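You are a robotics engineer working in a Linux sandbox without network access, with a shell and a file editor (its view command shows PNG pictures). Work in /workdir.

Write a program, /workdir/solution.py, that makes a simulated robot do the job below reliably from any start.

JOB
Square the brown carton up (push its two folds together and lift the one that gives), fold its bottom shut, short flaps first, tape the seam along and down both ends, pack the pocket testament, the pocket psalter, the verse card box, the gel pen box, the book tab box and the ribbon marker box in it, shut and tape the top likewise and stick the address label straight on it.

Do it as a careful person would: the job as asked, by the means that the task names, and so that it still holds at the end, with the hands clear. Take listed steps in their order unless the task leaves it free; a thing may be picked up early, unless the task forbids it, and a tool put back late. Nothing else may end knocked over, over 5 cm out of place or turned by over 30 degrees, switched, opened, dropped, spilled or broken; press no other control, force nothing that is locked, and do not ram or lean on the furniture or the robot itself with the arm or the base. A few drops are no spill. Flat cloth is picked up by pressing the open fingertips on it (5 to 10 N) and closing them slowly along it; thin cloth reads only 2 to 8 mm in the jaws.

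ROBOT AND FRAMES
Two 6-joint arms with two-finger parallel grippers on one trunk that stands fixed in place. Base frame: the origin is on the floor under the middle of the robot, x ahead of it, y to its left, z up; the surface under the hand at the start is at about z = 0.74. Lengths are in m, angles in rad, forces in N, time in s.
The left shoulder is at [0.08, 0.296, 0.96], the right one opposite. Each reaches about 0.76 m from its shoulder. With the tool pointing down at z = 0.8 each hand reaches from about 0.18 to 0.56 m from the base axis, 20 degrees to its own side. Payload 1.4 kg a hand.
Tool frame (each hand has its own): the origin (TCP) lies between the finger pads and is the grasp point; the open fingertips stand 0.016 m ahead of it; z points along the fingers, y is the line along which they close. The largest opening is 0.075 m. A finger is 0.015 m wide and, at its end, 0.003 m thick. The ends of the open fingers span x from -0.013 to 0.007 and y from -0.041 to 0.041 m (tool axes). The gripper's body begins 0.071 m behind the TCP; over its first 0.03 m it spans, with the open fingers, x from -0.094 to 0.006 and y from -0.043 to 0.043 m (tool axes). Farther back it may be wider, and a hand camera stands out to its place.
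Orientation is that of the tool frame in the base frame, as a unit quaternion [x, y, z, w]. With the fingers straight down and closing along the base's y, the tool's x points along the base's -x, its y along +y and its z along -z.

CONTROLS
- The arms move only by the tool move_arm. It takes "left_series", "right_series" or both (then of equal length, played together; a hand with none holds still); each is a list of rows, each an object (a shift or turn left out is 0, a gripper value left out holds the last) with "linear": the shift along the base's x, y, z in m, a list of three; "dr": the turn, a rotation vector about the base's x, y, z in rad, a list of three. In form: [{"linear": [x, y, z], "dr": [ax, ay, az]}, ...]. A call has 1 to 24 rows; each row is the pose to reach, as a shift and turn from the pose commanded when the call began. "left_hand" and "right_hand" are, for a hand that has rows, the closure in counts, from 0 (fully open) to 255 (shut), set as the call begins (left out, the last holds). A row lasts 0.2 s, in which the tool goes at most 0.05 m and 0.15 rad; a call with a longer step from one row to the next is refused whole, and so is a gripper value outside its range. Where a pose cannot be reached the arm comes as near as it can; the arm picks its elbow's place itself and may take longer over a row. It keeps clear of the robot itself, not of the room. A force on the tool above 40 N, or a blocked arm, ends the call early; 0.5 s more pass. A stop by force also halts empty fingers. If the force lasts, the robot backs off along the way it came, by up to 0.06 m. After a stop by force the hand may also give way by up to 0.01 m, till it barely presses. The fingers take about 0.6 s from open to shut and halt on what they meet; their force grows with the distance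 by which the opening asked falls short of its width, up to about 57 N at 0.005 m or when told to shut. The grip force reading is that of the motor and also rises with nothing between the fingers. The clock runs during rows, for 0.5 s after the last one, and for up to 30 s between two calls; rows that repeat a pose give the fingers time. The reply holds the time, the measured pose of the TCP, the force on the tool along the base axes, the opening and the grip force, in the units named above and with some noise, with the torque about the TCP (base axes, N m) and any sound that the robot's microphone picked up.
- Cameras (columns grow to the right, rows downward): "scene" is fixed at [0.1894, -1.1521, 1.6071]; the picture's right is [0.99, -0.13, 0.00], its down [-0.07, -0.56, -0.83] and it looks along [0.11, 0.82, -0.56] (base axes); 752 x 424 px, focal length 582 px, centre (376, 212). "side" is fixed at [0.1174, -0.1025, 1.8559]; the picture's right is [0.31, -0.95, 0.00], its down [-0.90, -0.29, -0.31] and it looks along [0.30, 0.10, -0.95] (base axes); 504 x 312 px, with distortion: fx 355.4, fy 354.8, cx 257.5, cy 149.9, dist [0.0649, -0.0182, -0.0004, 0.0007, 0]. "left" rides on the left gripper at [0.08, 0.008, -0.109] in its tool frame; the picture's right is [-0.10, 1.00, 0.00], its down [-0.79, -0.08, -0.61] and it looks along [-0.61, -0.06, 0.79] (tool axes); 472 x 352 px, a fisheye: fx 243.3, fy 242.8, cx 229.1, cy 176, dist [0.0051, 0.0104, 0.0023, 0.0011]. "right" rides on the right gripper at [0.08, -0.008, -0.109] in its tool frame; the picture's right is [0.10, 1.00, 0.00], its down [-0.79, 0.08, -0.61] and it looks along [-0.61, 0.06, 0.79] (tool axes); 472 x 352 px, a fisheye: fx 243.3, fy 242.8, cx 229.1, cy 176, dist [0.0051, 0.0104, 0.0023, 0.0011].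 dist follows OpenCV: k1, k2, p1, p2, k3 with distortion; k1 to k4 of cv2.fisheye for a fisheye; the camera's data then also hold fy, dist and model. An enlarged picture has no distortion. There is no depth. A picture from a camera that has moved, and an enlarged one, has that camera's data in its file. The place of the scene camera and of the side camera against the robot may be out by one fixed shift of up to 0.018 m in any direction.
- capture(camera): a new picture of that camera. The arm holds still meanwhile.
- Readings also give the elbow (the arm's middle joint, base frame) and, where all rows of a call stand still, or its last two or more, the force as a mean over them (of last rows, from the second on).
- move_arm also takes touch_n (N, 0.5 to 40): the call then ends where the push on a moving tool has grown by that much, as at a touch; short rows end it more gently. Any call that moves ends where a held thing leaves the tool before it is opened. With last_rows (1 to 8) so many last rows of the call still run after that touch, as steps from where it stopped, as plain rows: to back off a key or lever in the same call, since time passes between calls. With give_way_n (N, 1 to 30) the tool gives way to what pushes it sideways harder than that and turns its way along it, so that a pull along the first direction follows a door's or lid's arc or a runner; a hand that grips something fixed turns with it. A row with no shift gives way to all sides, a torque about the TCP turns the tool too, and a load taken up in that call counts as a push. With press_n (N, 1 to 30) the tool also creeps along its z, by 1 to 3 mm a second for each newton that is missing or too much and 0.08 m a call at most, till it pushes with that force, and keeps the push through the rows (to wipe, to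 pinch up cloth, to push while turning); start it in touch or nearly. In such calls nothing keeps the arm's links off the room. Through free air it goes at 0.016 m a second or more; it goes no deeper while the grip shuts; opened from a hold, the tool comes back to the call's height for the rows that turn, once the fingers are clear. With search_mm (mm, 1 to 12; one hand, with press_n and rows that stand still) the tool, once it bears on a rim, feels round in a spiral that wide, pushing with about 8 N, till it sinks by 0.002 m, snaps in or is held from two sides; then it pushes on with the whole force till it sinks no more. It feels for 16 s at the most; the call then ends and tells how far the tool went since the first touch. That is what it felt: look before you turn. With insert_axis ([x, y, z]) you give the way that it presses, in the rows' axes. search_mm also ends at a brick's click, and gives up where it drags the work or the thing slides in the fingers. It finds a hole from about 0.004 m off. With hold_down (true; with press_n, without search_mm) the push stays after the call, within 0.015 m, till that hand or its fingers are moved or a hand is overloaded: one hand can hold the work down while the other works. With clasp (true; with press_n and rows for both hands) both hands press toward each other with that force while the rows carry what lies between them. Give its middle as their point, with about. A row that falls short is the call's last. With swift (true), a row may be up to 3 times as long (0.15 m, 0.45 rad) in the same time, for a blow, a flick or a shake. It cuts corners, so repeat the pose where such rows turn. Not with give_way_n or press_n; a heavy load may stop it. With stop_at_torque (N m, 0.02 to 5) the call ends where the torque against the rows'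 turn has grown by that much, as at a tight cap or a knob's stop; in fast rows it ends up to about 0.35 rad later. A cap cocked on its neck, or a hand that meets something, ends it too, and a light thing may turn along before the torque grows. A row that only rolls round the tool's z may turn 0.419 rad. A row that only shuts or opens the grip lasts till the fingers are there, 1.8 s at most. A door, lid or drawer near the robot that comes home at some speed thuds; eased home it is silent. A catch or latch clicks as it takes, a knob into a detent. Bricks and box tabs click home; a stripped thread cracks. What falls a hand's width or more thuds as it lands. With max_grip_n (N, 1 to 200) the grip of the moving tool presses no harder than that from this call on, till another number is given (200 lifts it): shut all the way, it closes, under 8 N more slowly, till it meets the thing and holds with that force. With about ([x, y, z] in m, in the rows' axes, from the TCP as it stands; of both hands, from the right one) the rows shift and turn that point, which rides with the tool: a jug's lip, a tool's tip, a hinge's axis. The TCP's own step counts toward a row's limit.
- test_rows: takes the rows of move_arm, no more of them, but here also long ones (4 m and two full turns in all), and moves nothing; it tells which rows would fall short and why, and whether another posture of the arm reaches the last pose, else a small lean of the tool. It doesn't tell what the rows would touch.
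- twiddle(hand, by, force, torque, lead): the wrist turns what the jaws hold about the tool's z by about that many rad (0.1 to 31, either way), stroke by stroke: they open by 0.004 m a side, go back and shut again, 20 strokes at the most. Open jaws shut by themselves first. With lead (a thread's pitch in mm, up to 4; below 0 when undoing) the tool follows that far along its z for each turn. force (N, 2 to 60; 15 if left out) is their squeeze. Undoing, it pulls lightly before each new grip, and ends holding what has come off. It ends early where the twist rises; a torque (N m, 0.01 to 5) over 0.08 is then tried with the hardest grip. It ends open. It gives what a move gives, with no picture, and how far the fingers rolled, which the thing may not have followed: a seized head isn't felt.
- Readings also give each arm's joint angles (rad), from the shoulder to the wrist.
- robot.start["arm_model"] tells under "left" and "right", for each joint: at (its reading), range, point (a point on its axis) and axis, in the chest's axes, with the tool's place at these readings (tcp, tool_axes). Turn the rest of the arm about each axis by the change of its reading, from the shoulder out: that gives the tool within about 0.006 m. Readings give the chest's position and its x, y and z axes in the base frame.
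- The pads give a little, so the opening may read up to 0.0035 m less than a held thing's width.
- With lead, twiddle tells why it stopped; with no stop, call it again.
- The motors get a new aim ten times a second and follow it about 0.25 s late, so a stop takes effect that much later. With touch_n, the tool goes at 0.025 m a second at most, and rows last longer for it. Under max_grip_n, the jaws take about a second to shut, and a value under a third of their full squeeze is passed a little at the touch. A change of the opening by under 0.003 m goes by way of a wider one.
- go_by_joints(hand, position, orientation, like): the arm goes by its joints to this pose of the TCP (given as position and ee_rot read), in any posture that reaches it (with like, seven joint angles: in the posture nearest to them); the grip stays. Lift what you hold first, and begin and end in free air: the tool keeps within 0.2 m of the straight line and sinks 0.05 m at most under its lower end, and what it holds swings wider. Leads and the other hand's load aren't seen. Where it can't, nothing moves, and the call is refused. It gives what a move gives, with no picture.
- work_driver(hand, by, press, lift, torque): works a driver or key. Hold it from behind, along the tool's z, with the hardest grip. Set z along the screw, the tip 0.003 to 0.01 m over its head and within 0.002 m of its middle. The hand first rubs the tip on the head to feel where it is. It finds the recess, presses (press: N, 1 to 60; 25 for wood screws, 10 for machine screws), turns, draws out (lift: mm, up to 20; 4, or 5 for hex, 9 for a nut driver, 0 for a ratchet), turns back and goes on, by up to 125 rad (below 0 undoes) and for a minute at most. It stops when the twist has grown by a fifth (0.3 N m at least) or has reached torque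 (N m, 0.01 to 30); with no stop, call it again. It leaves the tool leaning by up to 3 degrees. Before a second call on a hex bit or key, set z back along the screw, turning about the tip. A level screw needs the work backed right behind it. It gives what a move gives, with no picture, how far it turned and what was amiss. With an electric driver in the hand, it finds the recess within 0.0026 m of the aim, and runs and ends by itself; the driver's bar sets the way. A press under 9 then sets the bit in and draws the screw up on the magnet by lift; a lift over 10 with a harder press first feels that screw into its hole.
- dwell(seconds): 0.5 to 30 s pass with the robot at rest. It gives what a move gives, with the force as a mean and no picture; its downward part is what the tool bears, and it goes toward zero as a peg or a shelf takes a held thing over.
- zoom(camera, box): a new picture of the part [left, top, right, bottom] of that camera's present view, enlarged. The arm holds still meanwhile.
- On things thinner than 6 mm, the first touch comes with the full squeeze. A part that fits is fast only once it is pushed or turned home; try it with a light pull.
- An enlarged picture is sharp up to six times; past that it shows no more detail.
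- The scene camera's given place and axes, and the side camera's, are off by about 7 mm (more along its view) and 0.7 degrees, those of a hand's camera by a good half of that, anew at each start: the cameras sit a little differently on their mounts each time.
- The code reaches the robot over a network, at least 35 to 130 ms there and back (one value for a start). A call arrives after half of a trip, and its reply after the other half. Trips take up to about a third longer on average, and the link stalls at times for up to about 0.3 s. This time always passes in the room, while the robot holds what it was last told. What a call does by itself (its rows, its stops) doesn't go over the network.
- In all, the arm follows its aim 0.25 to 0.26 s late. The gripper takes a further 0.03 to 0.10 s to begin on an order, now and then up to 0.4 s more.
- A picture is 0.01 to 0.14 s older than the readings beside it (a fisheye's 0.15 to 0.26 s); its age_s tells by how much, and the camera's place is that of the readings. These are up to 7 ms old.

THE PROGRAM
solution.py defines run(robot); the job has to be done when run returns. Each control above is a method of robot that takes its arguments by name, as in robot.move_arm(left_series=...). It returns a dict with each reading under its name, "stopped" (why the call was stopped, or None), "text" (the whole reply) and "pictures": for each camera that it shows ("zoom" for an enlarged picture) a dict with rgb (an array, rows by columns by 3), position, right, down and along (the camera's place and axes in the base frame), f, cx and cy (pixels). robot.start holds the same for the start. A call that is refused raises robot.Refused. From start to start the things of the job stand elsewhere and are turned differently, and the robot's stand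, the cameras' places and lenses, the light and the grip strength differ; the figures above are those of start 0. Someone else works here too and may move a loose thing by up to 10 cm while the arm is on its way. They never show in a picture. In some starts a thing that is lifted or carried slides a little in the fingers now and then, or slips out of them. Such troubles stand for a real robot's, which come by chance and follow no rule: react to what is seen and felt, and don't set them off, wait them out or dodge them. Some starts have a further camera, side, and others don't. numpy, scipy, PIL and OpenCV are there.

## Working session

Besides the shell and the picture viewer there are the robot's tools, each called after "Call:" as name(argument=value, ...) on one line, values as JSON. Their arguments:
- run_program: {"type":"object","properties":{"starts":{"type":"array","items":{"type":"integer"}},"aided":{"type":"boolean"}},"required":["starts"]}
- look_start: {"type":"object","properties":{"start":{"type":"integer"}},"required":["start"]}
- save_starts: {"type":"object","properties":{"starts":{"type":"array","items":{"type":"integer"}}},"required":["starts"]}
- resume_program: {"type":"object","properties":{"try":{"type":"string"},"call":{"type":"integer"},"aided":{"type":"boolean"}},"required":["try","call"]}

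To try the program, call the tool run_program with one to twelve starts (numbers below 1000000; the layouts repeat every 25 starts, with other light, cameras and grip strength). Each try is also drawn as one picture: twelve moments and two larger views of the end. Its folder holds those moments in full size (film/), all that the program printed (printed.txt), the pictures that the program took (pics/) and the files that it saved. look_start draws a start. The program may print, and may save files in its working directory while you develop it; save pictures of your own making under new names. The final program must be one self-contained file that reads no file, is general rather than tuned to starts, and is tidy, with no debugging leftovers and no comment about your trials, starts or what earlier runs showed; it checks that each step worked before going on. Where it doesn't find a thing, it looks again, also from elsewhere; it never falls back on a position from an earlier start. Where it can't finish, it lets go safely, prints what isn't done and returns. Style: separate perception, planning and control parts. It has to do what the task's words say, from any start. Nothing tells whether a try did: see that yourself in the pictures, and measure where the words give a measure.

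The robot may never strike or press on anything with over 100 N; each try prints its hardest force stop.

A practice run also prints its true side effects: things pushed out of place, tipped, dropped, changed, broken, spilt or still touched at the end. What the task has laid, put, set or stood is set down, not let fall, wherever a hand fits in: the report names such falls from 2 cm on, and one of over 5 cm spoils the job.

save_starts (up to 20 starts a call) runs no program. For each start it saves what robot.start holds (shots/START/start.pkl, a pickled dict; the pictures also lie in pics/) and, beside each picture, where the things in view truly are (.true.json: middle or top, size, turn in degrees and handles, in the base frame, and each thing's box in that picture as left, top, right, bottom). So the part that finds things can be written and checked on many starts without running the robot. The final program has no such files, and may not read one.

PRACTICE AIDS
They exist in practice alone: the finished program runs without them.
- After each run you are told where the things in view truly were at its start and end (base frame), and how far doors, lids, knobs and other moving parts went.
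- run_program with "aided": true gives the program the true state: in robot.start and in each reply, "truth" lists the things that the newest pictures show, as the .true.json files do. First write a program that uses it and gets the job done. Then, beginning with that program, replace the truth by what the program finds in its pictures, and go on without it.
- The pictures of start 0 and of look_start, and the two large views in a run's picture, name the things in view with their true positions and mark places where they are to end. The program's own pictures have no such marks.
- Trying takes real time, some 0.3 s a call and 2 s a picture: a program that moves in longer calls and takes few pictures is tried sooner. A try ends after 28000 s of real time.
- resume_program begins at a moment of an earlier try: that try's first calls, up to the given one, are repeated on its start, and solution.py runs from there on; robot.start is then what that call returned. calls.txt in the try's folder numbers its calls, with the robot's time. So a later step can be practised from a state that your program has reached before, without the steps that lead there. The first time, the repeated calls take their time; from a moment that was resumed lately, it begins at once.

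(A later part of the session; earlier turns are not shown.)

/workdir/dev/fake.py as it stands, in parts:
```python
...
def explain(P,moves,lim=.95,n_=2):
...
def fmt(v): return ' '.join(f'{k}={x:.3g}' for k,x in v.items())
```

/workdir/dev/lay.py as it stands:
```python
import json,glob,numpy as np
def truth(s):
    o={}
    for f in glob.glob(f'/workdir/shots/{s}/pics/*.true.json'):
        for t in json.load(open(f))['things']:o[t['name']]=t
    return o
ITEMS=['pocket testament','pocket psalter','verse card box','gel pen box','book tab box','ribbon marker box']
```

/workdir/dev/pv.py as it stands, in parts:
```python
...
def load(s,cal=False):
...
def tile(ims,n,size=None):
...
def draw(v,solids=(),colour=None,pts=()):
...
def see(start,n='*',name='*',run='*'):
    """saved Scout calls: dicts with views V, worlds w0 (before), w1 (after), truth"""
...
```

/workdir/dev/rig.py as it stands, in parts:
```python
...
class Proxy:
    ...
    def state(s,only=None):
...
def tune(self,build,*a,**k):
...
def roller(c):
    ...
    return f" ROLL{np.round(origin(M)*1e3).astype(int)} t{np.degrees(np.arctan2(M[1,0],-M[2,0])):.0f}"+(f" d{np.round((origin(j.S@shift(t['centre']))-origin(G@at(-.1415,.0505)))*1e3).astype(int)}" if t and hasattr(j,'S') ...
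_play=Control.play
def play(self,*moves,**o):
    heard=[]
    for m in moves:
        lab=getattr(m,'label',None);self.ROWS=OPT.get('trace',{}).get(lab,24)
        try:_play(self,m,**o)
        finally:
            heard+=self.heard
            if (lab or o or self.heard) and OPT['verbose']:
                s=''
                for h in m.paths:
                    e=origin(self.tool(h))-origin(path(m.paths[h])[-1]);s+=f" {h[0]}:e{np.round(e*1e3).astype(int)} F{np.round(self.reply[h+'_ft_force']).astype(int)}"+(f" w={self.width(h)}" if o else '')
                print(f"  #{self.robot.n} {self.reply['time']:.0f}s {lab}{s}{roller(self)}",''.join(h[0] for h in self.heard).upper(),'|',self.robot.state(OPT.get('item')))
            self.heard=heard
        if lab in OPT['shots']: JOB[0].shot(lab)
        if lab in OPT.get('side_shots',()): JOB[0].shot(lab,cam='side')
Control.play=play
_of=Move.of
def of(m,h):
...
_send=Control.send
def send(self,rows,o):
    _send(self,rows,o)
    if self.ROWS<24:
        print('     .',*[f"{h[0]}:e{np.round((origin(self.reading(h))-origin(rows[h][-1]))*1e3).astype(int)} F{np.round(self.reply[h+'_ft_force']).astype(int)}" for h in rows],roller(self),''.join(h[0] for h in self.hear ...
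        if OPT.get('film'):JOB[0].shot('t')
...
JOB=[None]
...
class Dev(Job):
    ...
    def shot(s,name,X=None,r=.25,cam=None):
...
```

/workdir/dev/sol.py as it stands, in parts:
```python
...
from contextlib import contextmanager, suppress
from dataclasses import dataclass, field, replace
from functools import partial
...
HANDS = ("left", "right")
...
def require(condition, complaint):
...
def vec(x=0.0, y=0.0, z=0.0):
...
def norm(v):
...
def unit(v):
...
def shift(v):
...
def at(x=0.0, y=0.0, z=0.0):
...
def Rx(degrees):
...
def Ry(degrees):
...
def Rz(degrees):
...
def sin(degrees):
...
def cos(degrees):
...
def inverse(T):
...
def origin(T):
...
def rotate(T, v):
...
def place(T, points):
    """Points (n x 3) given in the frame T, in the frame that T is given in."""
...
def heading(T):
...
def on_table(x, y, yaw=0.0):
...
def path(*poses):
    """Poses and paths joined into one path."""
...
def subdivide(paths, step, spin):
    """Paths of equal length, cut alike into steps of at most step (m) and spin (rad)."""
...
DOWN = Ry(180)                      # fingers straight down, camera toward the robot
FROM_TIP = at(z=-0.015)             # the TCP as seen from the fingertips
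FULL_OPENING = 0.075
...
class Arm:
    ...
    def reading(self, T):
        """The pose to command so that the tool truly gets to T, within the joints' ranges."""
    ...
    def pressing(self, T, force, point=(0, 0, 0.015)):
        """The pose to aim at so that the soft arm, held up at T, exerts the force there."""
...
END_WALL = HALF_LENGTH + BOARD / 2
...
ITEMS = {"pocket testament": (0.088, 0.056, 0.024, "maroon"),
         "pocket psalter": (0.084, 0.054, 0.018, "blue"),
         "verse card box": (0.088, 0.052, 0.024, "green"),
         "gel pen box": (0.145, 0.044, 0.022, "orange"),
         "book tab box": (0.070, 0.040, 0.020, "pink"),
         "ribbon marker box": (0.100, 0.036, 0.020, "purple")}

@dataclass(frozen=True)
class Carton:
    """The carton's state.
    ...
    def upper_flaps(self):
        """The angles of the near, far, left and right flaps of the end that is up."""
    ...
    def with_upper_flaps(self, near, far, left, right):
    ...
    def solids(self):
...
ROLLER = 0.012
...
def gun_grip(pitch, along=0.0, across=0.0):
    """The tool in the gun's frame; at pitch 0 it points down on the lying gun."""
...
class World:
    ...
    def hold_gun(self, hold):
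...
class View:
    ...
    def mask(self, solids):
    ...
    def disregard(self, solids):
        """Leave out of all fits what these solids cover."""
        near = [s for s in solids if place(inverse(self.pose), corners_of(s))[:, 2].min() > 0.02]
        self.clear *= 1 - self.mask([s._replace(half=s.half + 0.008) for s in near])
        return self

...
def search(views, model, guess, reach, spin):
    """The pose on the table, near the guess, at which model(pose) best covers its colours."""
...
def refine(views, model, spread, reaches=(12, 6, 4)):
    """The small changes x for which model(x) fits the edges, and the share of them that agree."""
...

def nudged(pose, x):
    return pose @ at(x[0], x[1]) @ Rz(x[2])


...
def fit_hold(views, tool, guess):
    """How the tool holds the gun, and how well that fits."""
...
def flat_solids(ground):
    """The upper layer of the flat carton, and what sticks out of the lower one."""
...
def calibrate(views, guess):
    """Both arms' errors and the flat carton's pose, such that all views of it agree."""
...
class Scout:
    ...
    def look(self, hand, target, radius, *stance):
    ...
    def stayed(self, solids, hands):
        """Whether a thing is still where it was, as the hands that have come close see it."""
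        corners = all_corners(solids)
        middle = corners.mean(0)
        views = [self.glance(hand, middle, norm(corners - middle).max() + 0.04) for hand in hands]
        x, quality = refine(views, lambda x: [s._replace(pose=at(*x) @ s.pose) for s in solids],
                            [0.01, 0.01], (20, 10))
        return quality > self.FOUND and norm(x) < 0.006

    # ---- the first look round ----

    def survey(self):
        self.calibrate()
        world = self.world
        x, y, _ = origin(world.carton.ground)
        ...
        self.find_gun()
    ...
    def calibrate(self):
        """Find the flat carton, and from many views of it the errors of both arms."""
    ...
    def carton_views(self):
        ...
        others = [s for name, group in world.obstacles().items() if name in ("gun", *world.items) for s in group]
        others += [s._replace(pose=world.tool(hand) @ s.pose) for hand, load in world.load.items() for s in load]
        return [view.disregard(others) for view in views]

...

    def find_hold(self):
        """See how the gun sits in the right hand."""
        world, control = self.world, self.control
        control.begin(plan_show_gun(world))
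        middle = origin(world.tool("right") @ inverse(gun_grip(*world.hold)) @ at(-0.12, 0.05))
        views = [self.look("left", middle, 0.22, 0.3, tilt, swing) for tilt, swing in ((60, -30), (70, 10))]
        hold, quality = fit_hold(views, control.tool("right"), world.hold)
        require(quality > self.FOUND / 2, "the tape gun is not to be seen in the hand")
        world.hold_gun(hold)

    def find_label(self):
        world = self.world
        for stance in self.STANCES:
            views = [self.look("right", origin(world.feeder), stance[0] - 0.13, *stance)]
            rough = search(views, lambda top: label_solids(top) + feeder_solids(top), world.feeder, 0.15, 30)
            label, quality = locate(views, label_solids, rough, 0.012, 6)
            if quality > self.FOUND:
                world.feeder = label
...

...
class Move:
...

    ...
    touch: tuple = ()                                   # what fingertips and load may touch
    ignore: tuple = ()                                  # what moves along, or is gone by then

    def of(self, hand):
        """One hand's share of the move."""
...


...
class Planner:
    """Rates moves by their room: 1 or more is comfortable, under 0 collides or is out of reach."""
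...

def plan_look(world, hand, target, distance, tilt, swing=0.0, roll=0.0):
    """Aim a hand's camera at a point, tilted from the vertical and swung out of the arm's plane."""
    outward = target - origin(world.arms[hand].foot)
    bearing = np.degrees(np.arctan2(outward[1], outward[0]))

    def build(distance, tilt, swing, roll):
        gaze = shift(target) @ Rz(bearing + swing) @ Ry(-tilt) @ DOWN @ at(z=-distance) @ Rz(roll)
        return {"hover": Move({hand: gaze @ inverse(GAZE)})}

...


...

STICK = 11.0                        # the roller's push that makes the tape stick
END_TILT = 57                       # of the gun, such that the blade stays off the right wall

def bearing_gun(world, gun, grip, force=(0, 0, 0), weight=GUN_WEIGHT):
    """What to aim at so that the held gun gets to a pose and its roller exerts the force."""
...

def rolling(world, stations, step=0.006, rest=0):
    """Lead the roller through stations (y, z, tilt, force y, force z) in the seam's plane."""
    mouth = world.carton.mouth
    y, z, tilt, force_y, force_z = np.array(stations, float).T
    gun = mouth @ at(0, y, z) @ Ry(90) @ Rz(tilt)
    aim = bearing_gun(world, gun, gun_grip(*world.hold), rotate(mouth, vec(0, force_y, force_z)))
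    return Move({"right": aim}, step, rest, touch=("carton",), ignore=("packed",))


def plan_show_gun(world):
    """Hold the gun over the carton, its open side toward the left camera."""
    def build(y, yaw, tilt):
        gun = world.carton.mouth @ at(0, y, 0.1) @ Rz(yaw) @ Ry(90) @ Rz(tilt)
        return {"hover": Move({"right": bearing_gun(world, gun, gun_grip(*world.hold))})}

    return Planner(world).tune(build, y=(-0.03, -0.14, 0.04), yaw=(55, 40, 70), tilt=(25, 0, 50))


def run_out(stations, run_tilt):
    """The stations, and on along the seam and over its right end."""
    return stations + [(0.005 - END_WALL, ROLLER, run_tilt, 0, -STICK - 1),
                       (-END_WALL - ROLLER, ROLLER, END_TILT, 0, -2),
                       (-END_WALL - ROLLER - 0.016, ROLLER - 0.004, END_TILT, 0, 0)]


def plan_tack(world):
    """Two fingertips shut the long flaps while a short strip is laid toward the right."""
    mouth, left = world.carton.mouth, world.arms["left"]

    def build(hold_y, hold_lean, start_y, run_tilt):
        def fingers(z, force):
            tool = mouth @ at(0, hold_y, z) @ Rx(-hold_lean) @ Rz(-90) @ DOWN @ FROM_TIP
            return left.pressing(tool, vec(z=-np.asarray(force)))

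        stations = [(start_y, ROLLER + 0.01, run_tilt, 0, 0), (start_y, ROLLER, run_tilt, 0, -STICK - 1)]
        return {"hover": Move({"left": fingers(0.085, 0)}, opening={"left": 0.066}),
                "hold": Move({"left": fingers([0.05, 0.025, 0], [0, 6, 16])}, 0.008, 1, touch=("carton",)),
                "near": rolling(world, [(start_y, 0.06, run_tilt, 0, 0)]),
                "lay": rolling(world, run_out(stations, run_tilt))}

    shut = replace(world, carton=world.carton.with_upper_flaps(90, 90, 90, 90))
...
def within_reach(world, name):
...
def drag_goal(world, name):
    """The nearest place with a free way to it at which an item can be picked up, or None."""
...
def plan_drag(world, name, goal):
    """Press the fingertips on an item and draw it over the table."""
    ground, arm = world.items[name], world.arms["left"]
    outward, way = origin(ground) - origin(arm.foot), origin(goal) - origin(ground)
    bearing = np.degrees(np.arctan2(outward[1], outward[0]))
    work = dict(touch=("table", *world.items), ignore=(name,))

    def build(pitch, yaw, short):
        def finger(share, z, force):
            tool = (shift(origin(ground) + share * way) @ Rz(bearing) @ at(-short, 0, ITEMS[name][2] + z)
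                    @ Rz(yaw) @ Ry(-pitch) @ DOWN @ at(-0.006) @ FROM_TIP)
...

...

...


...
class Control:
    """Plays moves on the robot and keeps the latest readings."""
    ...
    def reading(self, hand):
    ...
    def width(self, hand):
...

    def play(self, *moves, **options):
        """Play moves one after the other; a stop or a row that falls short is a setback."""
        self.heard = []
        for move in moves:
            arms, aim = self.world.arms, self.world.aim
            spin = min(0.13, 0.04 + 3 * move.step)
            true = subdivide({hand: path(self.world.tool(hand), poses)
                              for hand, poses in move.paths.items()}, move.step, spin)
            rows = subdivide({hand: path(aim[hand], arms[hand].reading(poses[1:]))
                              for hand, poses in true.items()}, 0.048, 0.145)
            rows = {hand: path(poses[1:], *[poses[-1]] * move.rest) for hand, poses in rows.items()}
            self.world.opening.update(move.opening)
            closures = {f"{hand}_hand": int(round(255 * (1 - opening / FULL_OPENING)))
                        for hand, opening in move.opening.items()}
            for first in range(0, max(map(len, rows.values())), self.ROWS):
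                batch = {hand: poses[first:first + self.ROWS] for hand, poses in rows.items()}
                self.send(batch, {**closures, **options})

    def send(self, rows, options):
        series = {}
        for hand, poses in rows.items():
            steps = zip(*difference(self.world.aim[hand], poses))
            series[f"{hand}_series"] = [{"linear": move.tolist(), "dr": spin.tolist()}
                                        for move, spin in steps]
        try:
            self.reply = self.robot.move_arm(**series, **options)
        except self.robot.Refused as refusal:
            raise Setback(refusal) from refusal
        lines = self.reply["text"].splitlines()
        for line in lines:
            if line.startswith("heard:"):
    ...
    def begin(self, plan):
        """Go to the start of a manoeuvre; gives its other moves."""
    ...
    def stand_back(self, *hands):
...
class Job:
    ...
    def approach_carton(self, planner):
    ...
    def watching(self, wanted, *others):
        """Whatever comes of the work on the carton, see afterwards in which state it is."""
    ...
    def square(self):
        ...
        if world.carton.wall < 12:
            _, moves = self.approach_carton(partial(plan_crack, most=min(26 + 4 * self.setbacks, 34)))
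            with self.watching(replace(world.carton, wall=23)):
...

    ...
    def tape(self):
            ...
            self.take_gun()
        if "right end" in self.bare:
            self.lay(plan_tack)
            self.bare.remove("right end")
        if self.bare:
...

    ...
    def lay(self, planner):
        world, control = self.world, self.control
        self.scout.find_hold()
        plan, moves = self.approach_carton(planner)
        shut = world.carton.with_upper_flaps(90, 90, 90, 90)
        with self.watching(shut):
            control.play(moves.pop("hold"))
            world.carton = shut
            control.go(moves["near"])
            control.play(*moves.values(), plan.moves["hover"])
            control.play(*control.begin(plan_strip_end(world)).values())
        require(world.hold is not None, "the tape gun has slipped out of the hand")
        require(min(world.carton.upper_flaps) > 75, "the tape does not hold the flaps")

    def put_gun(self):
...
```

```bash
cd /workdir
tools/ed <<'E'
sub('50','''    ignore: tuple = ()                                  # what moves along, or is gone by then
''','''    ignore: tuple = ()                                  # what moves along, or is gone by then
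    feel: dict = field(default_factory=dict)            # the Contact with which the move ends
''')
sub('50','''@dataclass
class Move''','''# A point of the tool that bears on a surface, where it is expected, and the surface's normal.
Contact = namedtuple("Contact", "point spot normal")


@dataclass
class Move''')
cut('60','    def play(self','    def send','''    def play(self, *moves, **options):
        """Play moves one after the other; a stop or a row that falls short is a setback.

        Where a move ends on a surface, the later ones are shifted to where that is felt.
        """
        self.heard = []
        trim = {hand: np.zeros(3) for hand in HANDS}
        for move in moves:
            self.follow(replace(move, paths={h: shift(trim[h]) @ poses for h, poses in move.paths.items()}), options)
            for hand, (point, spot, normal) in move.feel.items():
                off = place(self.tool(hand), [point])[0] - spot
                require(abs(off @ normal) < 0.033, f"the {hand} hand has found no surface to press on")
                trim[hand] += (off - trim[hand]) @ normal * normal

    def follow(self, move, options):
        arms, aim = self.world.arms, self.world.aim
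        spin = min(0.13, 0.04 + 3 * move.step)
        true = subdivide({hand: path(self.world.tool(hand), poses)
                          for hand, poses in move.paths.items()}, move.step, spin)
        rows = subdivide({hand: path(aim[hand], arms[hand].reading(poses[1:]))
                          for hand, poses in true.items()}, 0.048, 0.145)
        rows = {hand: path(poses[1:], *[poses[-1]] * move.rest) for hand, poses in rows.items()}
        self.world.opening.update(move.opening)
        closures = {f"{hand}_hand": int(round(255 * (1 - opening / FULL_OPENING)))
                    for hand, opening in move.opening.items()}
        for first in range(0, max(map(len, rows.values())), self.ROWS):
            batch = {hand: poses[first:first + self.ROWS] for hand, poses in rows.items()}
            self.send(batch, {**closures, **options})

''')
cut('54','def rolling',None,'''def rolling(world, stations, step=0.006, rest=0):
    """Lead the roller through stations (y, z, tilt, force y, force z) in the seam's plane."""
    mouth, grip = world.carton.mouth, gun_grip(*world.hold)
    y, z, tilt, force_y, force_z = np.array(stations, float).T
    gun, force = mouth @ at(0, y, z) @ Ry(90) @ Rz(tilt), rotate(mouth, vec(0, force_y, force_z))
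    contact = Contact(origin(inverse(grip)), origin(gun[-1]), unit(force[-1]))
    return Move({"right": bearing_gun(world, gun, grip, force)}, step, rest, touch=("carton",),
                ignore=("packed",), feel={"right": contact})


def plan_show_gun(world):
    """Hold the gun over the seam."""
    def build(y, tilt):
        return {"hover": Move(rolling(world, [(y, 0.095, tilt, 0, 0)]).paths)}

    return Planner(world).tune(build, y=(-0.04, -0.12, 0), tilt=(40, 20, 60))


def run_out(world, start_y, start_tilt, run_tilt):
    """Set the roller down on the seam, and roll it to the right end and off it."""
    y, tilt = np.linspace((start_y, start_tilt), (0.008 - END_WALL, run_tilt), 4).T
    moves = {"touch": rolling(world, [(start_y, ROLLER, start_tilt, 0, force) for force in (0, -4)], rest=1),
             "press": rolling(world, [(start_y, ROLLER, start_tilt, 0, -SEAM_PUSH)], 0.008, 1)}
    for leg in range(4):
        moves[f"roll {leg}"] = rolling(world, [(y[leg], ROLLER, tilt[leg], 0, -SEAM_PUSH)])
    moves["over"] = rolling(world, [(-END_WALL - 0.008, ROLLER + 0.004, END_TILT, 0, -2),
                                    (-END_WALL - ROLLER - 0.012, ROLLER, END_TILT, 0, 0)])
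    return moves


def plan_tack(world):
    """Two fingertips shut the long flaps while a short strip is laid toward the right."""
    mouth, left = world.carton.mouth, world.arms["left"]

    def build(hold_y, hold_lean, start_y, run_tilt):
        def fingers(z, force):
            tool = mouth @ at(0, hold_y, z) @ Rx(-hold_lean) @ Rz(-90) @ DOWN @ FROM_TIP
            return left.pressing(tool, vec(z=-np.asarray(force)))

        return {"hover": Move({"left": fingers(0.085, 0)}, opening={"left": 0.066}),
                "hold": Move({"left": fingers([0.05, 0.025, 0], [0, 6, 18])}, 0.008, 1, touch=("carton",)),
                "near": rolling(world, [(start_y, 0.06, run_tilt, 0, 0)]),
                **run_out(world, start_y, run_tilt, run_tilt)}

    shut = replace(world, carton=world.carton.with_upper_flaps(90, 90, 90, 90))
    return Planner(shut).tune(build, hold_y=(0.08, 0.06, 0.09), hold_lean=(40, 25, 55),
                              start_y=(0, -0.025, 0.02), run_tilt=(45, 25, 60))


def plan_strip(world):
    """The left hand steadies the carton while a strip is laid up the left wall and along the seam."""
    mouth, left = world.carton.mouth, world.arms["left"]
    wall = END_WALL + ROLLER

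    def build(hold_y, hold_yaw, hold_lean, tilt, run_tilt):
        spread = min(0.07, 0.018 / max(abs(sin(hold_yaw)), 0.1))

        def fingers(z, force):
            tool = mouth @ at(-0.06, hold_y, z) @ Rz(hold_yaw) @ Ry(-hold_lean) @ DOWN @ FROM_TIP
            return left.pressing(tool, vec(z=-np.asarray(force)))

        return {"hover": Move({"left": fingers(0.04, 0)}, opening={"left": spread}),
                "hold": Move({"left": fingers([0.005, 0], [0, 19])}, 0.008, 1, touch=("carton",)),
                "near": rolling(world, [(0, 0.05, run_tilt, 0, 0), (wall + 0.02, 0.035, tilt + 10, 0, 0),
                                        (wall + 0.02, -0.046, tilt, 0, 0)], 0.02),
                "meet": rolling(world, [(wall, -0.046, tilt, -3, 0)], rest=1),
                "set": rolling(world, [(wall, -0.046, tilt, -LEFT_END_PUSH, 0)], rest=1),
                "up": rolling(world, [(wall, -0.01, tilt, -LEFT_END_PUSH, 0)]),
                "crest": rolling(world, [(wall + 0.006, -0.002, tilt, 0, 0),
                                         (wall + 0.006, ROLLER + 0.008, tilt, 0, 0),
                                         (END_WALL - 0.008, ROLLER + 0.008, tilt, 0, 0)]),
                **run_out(world, END_WALL - 0.008, tilt, run_tilt)}

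    return Planner(world).tune(build, hold_y=(0.065, -0.02, 0.075), hold_yaw=(-30, -60, 10),
                               hold_lean=(70, 35, 72), tilt=(10, 5, 13), run_tilt=(45, 25, 60))


def plan_strip_end(world):
    """The left hand backs the carton up while the strip is led down the right wall and cut."""
    mouth, left = world.carton.mouth, world.arms["left"]
    wall = -END_WALL - ROLLER

    def build(lean, depth, tilt):
        def fingers(gap, force, lift=0.0):
            tool = (mouth @ at(0, END_WALL + gap, lift - depth) @ Rx(-lean) @ Rz(90) @ DOWN
                    @ at(0.004) @ FROM_TIP)
            return left.pressing(tool, rotate(mouth, vec(y=-force)))

        def both(gap, z, tilt, force, step=0.006, rest=1):
            move = rolling(world, [(wall - gap, z, tilt, force, 0)], step, rest)
            return replace(move, paths={**move.paths, "left": fingers(0.003 + gap / 2, 0.9 * force)})

        return {"hover": Move({"left": fingers(0.025, 0, 0.01)}, opening={"left": 0.07}),
                "round": both(0.012, -0.02, tilt, 0, 0.008, 0),
                "near": both(0, -0.02, tilt, 0, 0.008, 0),
                "meet": both(0, -0.02, tilt, 3),
                "set": both(0, -0.014, tilt, 0.7 * RIGHT_END_PUSH),
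                "press": both(0, -0.012, tilt, RIGHT_END_PUSH),
                "down": both(0, -0.053, tilt, RIGHT_END_PUSH),
                "cut": both(0, -0.056, 32, 5, 0.012),
                "off": both(0.04, -0.05, 35, 0, 0.015, 0),
                "up": rolling(world, [(wall - 0.035, 0.03, 45, 0, 0)], 0.02)}

    return Planner(world).tune(build, lean=(55, 40, 75), depth=(0.03, 0.018, 0.04), tilt=(END_TILT, 52, 65))
''')
sub('54',"STICK = 11.0                        # the roller's push that makes the tape stick\n","LEFT_END_PUSH, SEAM_PUSH, RIGHT_END_PUSH = 6.0, 12.0, 9.0      # the roller's, to make the tape stick\n")
cut('45','    def find_hold','    def find_label','''    def find_hold(self):
        """See how the gun sits in the right hand, sighting along the seam that it is to follow."""
        world, control = self.world, self.control
        control.begin(plan_show_gun(world))
        carton, views = world.carton.solids(), []
        gun = [solid._replace(pose=control.tool("right") @ solid.pose) for solid in world.load["right"]]
        target = origin(world.carton.mouth @ at(0, -0.03, 0.07))
        along_seam = heading(world.carton.ground) - 90 - bearing(world, "left", target)
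        for tilt, swing in ((65, 0), (55, -15)):
            view = self.look("left", target, 0.3, 0.38, tilt, along_seam + swing)
            view.pose = shift(-displacement([copy(view).disregard(gun)], carton)[0]) @ view.pose
            views.append(view.disregard(carton))
        hold, quality = fit_hold(views, control.tool("right"), world.hold)
        require(quality > self.FOUND / 2, "the tape gun is not to be seen in the hand")
        world.hold_gun(hold)

''')
cut('45','        x, quality = refine(views, lambda x: [s._replace','\n    # ---- the first','''        offset, quality = displacement(views, solids)
        return quality > self.FOUND and norm(offset) < 0.006
''')
sub('42','def nudged','''def displacement(views, solids):
    """The small level shift with which the solids fit the views, and how well they then fit."""
    x, quality = refine(views, lambda x: moved(at(*x), solids), [0.01, 0.01], (20, 10))
    return vec(*x), quality


def nudged''')
sub('30','''

BOARD =''','''

def moved(T, solids):
    return [solid._replace(pose=T @ solid.pose) for solid in solids]


BOARD =''')
sub('45','[solid._replace(pose=control.tool("right") @ solid.pose) for solid in world.load["right"]]','moved(control.tool("right"), world.load["right"])')
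sub('45','[s._replace(pose=world.tool(hand) @ s.pose) for hand, load in world.load.items() for s in load]','[s for hand, load in world.load.items() for s in moved(world.tool(hand), load)]')
sub('40','self.clear *= 1 - self.mask([s._replace(half=s.half + 0.008) for s in near])','self.clear = self.clear * (1 - self.mask([s._replace(half=s.half + 0.008) for s in near]))')
sub('00','from dataclasses','from copy import copy\nfrom dataclasses')
sub('50','''def plan_look(''','''def bearing(world, hand, target):
    """The direction, as a yaw, in which a point lies from an arm's foot."""
    outward = target - origin(world.arms[hand].foot)
    return np.degrees(np.arctan2(outward[1], outward[0]))


def plan_look(''')
sub('50','''    outward = target - origin(world.arms[hand].foot)
    bearing = np.degrees(np.arctan2(outward[1], outward[0]))

''','''    facing = shift(target) @ Rz(bearing(world, hand, target))

''')
sub('50','shift(target) @ Rz(bearing + swing)','facing @ Rz(swing)')
sub('56','''    outward, way = origin(ground) - origin(arm.foot), origin(goal) - origin(ground)
    bearing = np.degrees(np.arctan2(outward[1], outward[0]))
''','''    outward, way = Rz(bearing(world, "left", origin(ground))), origin(goal) - origin(ground)
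''')
sub('56','@ Rz(bearing) @','@ outward @')
sub('70','min(26 + 4 * self.setbacks, 34)','min(30 + 2 * self.setbacks, 35)')
sub('70','''        self.scout.find_hold()
        plan, moves = self.approach_carton(planner)
        shut = world.carton.with_upper_flaps(90, 90, 90, 90)
        with self.watching(shut):
            control.play(moves.pop("hold"))
            world.carton = shut
''','''        self.scout.find_hold()
        control.stand_back("right")
        plan, moves = self.approach_carton(planner)
        states = [world.carton.with_upper_flaps(near, far, 90, 90) for near in (90, 75) for far in (90, 75)]
        with self.watching(*states):
            control.play(moves.pop("hold"))
            world.carton = states[0]
''')
sub('70','''        require(min(world.carton.upper_flaps) > 75, "the tape does not hold the flaps")
''','''        require(self.flaps_are_held(), "the tape does not hold the flaps")

    def flaps_are_held(self):
        return min(self.world.carton.upper_flaps[:2]) > 85
''')
sub('70','''        if "right end" in self.bare:
            self.lay(plan_tack)
            self.bare.remove("right end")''','''        if "right end" in self.bare or (self.bare and not self.flaps_are_held()):
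            self.lay(plan_tack)
            self.bare.discard("right end")''')
# rig: log per move
cut('dev/rig.py','_play=Control.play','_of=Move.of','''_play=Control.play;_follow=Control.follow;LABS=[]
def play(self,*moves,**o):
    LABS[:]=[getattr(m,'label',None) for m in moves];_play(self,*moves,**o)
def follow(self,m,o):
    lab=LABS.pop(0);self.ROWS=OPT.get('trace',{}).get(lab,24);n=len(self.heard)
    try:_follow(self,m,o)
    finally:
        if (lab or o or self.heard[n:]) and OPT['verbose']:
            s=''
            for h in m.paths:
                e=origin(self.tool(h))-origin(path(m.paths[h])[-1]);s+=f" {h[0]}:e{np.round(e*1e3).astype(int)} F{np.round(self.reply[h+'_ft_force']).astype(int)}"+(f" w={self.width(h)}" if o else '')
            print(f"  #{self.robot.n} {lab}{s}{roller(self)}",''.join(h[0] for h in self.heard[n:]).upper(),'|',self.robot.state(OPT.get('item')))
    if lab in OPT['shots']: JOB[0].shot(lab)
    if lab in OPT.get('side_shots',()): JOB[0].shot(lab,cam='side')
Control.play=play;Control.follow=follow
''')
E
tools/log 'calib|plan' 217; W=140 tools/log 'item|sights|packed|pick|drag' 211 | sed 's/carton\[.*t180//; s/gun.*t0//' | tail -22
```

```text
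 plan look .86 .2s distance=0.293 tilt=47.3 swing=-15 roll=77.2 hover:arms[0]=0.86
 plan look .54 .2s distance=0.244 tilt=-5 swing=-77.8 roll=32.1 hover:arms[0]=0.54
 plan drag 1.40 .2s pitch=48.3 yaw=-16.2 short=0.0072 
 #544 1274s drag.press l:e[8 1 11] F[2 0 5] | box[0.759,0.312,0.75] y-59.0 t0
 #545 1277s drag.draw l:e[6 0 3] F[-3 -2 0] | box[0.759,0.312,0.75] y-59.0 t0
 #546 1279s drag.free l:e[-1 1 -3] F[-2 -1 -3] | box[0.759,0.312,0.75] y-59.0 t0
 *549 item 734,304,30 true -4,-4,-1 q .91 0s
 *563 packed False q 0s
 *566 item 735,303,29 true -3,-5,-2 q .82 0s
 plan drag 1.51 .2s pitch=48.3 yaw=-16.2 short=0.0072 
 #568 1314s drag.press l:e[9 -1 11] F[5 1 4] | box[0.759,0.312,0.75] y-59.0 t0
 #569 1316s drag.draw l:e[7 0 4] F[8 0 -2] | box[0.759,0.312,0.75] y-59.0 t0
 #570 1318s drag.free l:e[0 2 -3] F[2 0 -3] | box[0.759,0.312,0.75] y-59.0 t0
 *573 item 734,304,30 true -4,-4,-1 q .91 0s
 plan drag 1.50 .2s pitch=48.3 yaw=-16.2 short=0.0072 
 #575 1329s drag.press l:e[9 0 11] F[-13 -2 5] | box[0.759,0.312,0.75] y-59.0 t0
 #576 1332s drag.draw l:e[6 0 3] F[5 0 -1] | box[0.759,0.311,0.75] y-59.0 t0
 #577 1334s drag.free l:e[-1 1 -3] F[10 1 -3] | box[0.759,0.311,0.75] y-59.0 t0
 *580 item 734,304,30 true -4,-3,-1 q .91 0s
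 plan drag 1.50 .2s pitch=48.3 yaw=-16.2 short=0.0072 
 #582 1345s drag.press l:e[9 1 11] F[-9 -1 5] | box[0.76,0.311,0.75] y-60.0 t0
 #583 1348s drag.draw l:e[6 -1 3] F[7 0 -1] | box[0.76,0.311,0.75] y-59.0 t0
 #584 1350s drag.free l:e[0 1 -3] F[4 1 -4] | box[0.76,0.311,0.75] y-59.0 t0
 *587 item 735,304,29 true -4,-4,-2 q .91 0s
```

```bash
cd /workdir; cat dev/fake.py | head -20; cat > /tmp/c.py <<'E'
from fake import *
for s in range(25):
    w=world(s,s);w.carton=Carton(on_table(.41,-.08),3,90,(90,)*4);o=[]
    for n,g in w.items.items():
        r=norm((origin(g)-origin(w.arms['left'].foot))[:2])
        if r>.5 and not within_reach(w,n):o.append(f"{n.split()[-2][:4]} {r:.2f} {(heading(g)-bearing(w,'left',origin(g))+90)%180-90:.0f}")
    if o:print(s,*o,sep=' | ',end=' ## ')
E
tools/py /tmp/c.py; grep -h "plan drag" runs/056*/log.txt | head -2
```

```text
"""worlds built from the saved truth, for offline planning"""
import sys;sys.path.insert(0,'/workdir/dev')
from sol import *
import lay,pickle,time
np.set_printoptions(precision=3,suppress=True,linewidth=200)
PARKQ={'left':np.array([.3,-.4,.2,1.2,0,0]),'right':np.array([-.3,-.4,.2,1.2,0,0])}
def world(s,seed=None):
    t=lay.truth(s);w=World();c=t['brown carton']
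    if seed is not None:
        r=np.random.default_rng(seed);w.arms={h:Arm(h,r.normal(0,.8,18)*Arm.ERROR_SPREAD) for h in HANDS}
    w.carton=Carton(on_table(*c['centre'][:2],c['yaw']+90));w.fixed=fixed_solids(w.carton)
    w.items={n:on_table(*t[n]['centre'][:2],t[n]['yaw']+90) for n in ITEMS}
    l=t['address label'];w.feeder=shift(l['centre'])@Rz(l['yaw']+90)
    w.gun=pickle.load(open('/workdir/dev/guns.pkl','rb'))[s] if s!=14 else at(.5,-.33,.769)
    for h in HANDS:w.aim[h]=w.arms[h].frames(PARKQ[h])[-1]
    return w
def explain(P,moves,lim=.95,n_=2):
    tools,opening=dict(P.tools),dict(P.world.opening);o=[]
    for n,m in moves.items():
        opening.update(m.opening);r=P.rooms(m,tools,opening)
0 | card 0.58 61 ## 2 | pen 0.60 79 ## 5 | mark 0.62 57 ## 7 | mark 0.68 49 ## 9 | mark 0.56 81 ## 16 | pen 0.65 13 | mark 0.69 48 ## 17 | card 0.59 82 ## 18 | pen 0.58 -83 | mark 0.70 73 ## 19 | mark 0.66 -40 ## 20 | mark 0.64 -49 ## 21 | mark 0.67 -20 ## 22 | pen 0.64 -66 | mark 0.68 -7 ##  plan drag 1.34 0.1s pitch=18.1 yaw=60 short=0.00333 
 plan drag 1.14 0.1s pitch=12.3 yaw=60 short=0.00256 
```

```bash
cd /workdir; tools/ed <<'E'
cut('56','def plan_drag','def plan_stow','''def plan_drag(world, name, goal):
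    """Hook the fingertips behind an item and draw it over the table."""
    ground, arm = world.items[name], world.arms["left"]
    way = origin(goal) - origin(ground)
    sides = [ground @ Rz(90 * k) @ at(ITEMS[name][k % 2] / 2) for k in range(4)]
    side = min(sides, key=lambda side: side[:3, 0] @ way)
    work = dict(touch=("table", *world.items), ignore=(name,))

    def build(pitch, yaw, roll):
        def fingers(pull, z, force):
            tool = (shift(pull * unit(way)) @ side @ at(0.014, 0, z) @ Rz(yaw) @ Ry(-pitch) @ DOWN @ Rz(roll)
                    @ FROM_TIP)
            return {"left": arm.pressing(tool, vec(z=-force))}

        length = norm(way) + 0.008
        return {"hover": Move(fingers(0, 0.06, 0), opening={"left": 0.022 * max(cos(2 * roll), 0)}),
                "hook": Move(fingers(0, 0.008, 1), 0.01, 1, **work),
                "draw": Move(fingers(length, 0.008, 1.5), 0.01, 1, **work),
                "free": Move(fingers(length - 0.005, 0.06, 0), 0.015, **work)}

    return Planner(world).tune(build, 400, pitch=(30, 0, 66), yaw=(0, -60, 60), roll=(0, -110, 110))


''')
sub('70','for _ in range(3):\n            if within_reach','for _ in range(4):\n            if within_reach')
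E
cat > /tmp/c.py <<'E'
from fake import *
for s,n in((2,'gel pen box'),(7,0),(16,0),(16,'gel pen box'),(17,'verse card box'),(18,0),(19,0),(21,0),(22,0)):
    n=n or 'ribbon marker box';w=world(s,s);w.carton=Carton(on_table(.41,-.08),3,90,(90,)*4);w.items={n:w.items[n]}
    g=drag_goal(w,n);p=plan_drag(w,n,g);print(s,(origin(g)-origin(w.items[n]))[:2],'%.2f'%p.room,fmt(p.values),explain(Planner(w),p.moves,p.room+.01,1)[:50])
from pv import *
d=next(see(217,name='calibrate'));g=search(d['V'][:2],flat_solids,on_table(.41,.03),.2,40);print(origin(g),heading(g));A,g2,q=calibrate(d['V'][2:],g);print(origin(g2),heading(g2),q)
tile([draw(v,flat_solids(g),'card') for v in d['V'][:2]]+[draw(v,flat_solids(g2),'card') for v in d['V'][2::3]],4,330)
E
tools/py /tmp/c.py
```

```text
2 [-0.081  0.029] 1.84 pitch=42.7 yaw=-9.86 roll=67.9 hover:l.free[0]=1.84(finger/box)
7 [-0.104  0.038] 1.45 pitch=48.9 yaw=14.8 roll=87.3 hook:l.free[0]=1.45(body/fixed)
16 [-0.104  0.087] 1.60 pitch=60.1 yaw=5.45 roll=67.5 draw:l.work[0]=1.60(body/table)
16 [-0.057  0.021] 1.04 pitch=57.2 yaw=-26.6 roll=57 hook:l.joint[0]=1.04[-10  82 -51   1   8  66]
17 [-0.086  0.   ] 1.75 pitch=42.7 yaw=-9.86 roll=67.9 hover:l.free[0]=1.75(finger/box)
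18 [-0.175  0.064] 1.06 pitch=58.1 yaw=4.59 roll=76.2 hook:l.joint[0]=1.06[ -7  88 -51  -1   4  78]
19 [-0.081  0.029] 0.98 pitch=54.9 yaw=27.2 roll=92.1 hover:l.free[0]=0.98(body/fixed)
21 [-0.085  0.071] 0.10 pitch=64.5 yaw=-18.8 roll=69 hover:l.free[0]=0.10(finger/fixed)
22 [-0.066  0.055] 1.15 pitch=59.4 yaw=-9.49 roll=71.4 hook:l.joint[0]=1.15[ -4  85 -48  -1   9  83]Traceback (most recent call last):
  File "/tmp/c.py", line 6, in <module>
    d=next(see(217,name='calibrate'));g=search(d['V'][:2],flat_solids,on_table(.41,.03),.2,40);print(origin(g),heading(g));A,g2,q=calibrate(d['V'][2:],g);print(origin(g2),heading(g2),q)
StopIteration
```

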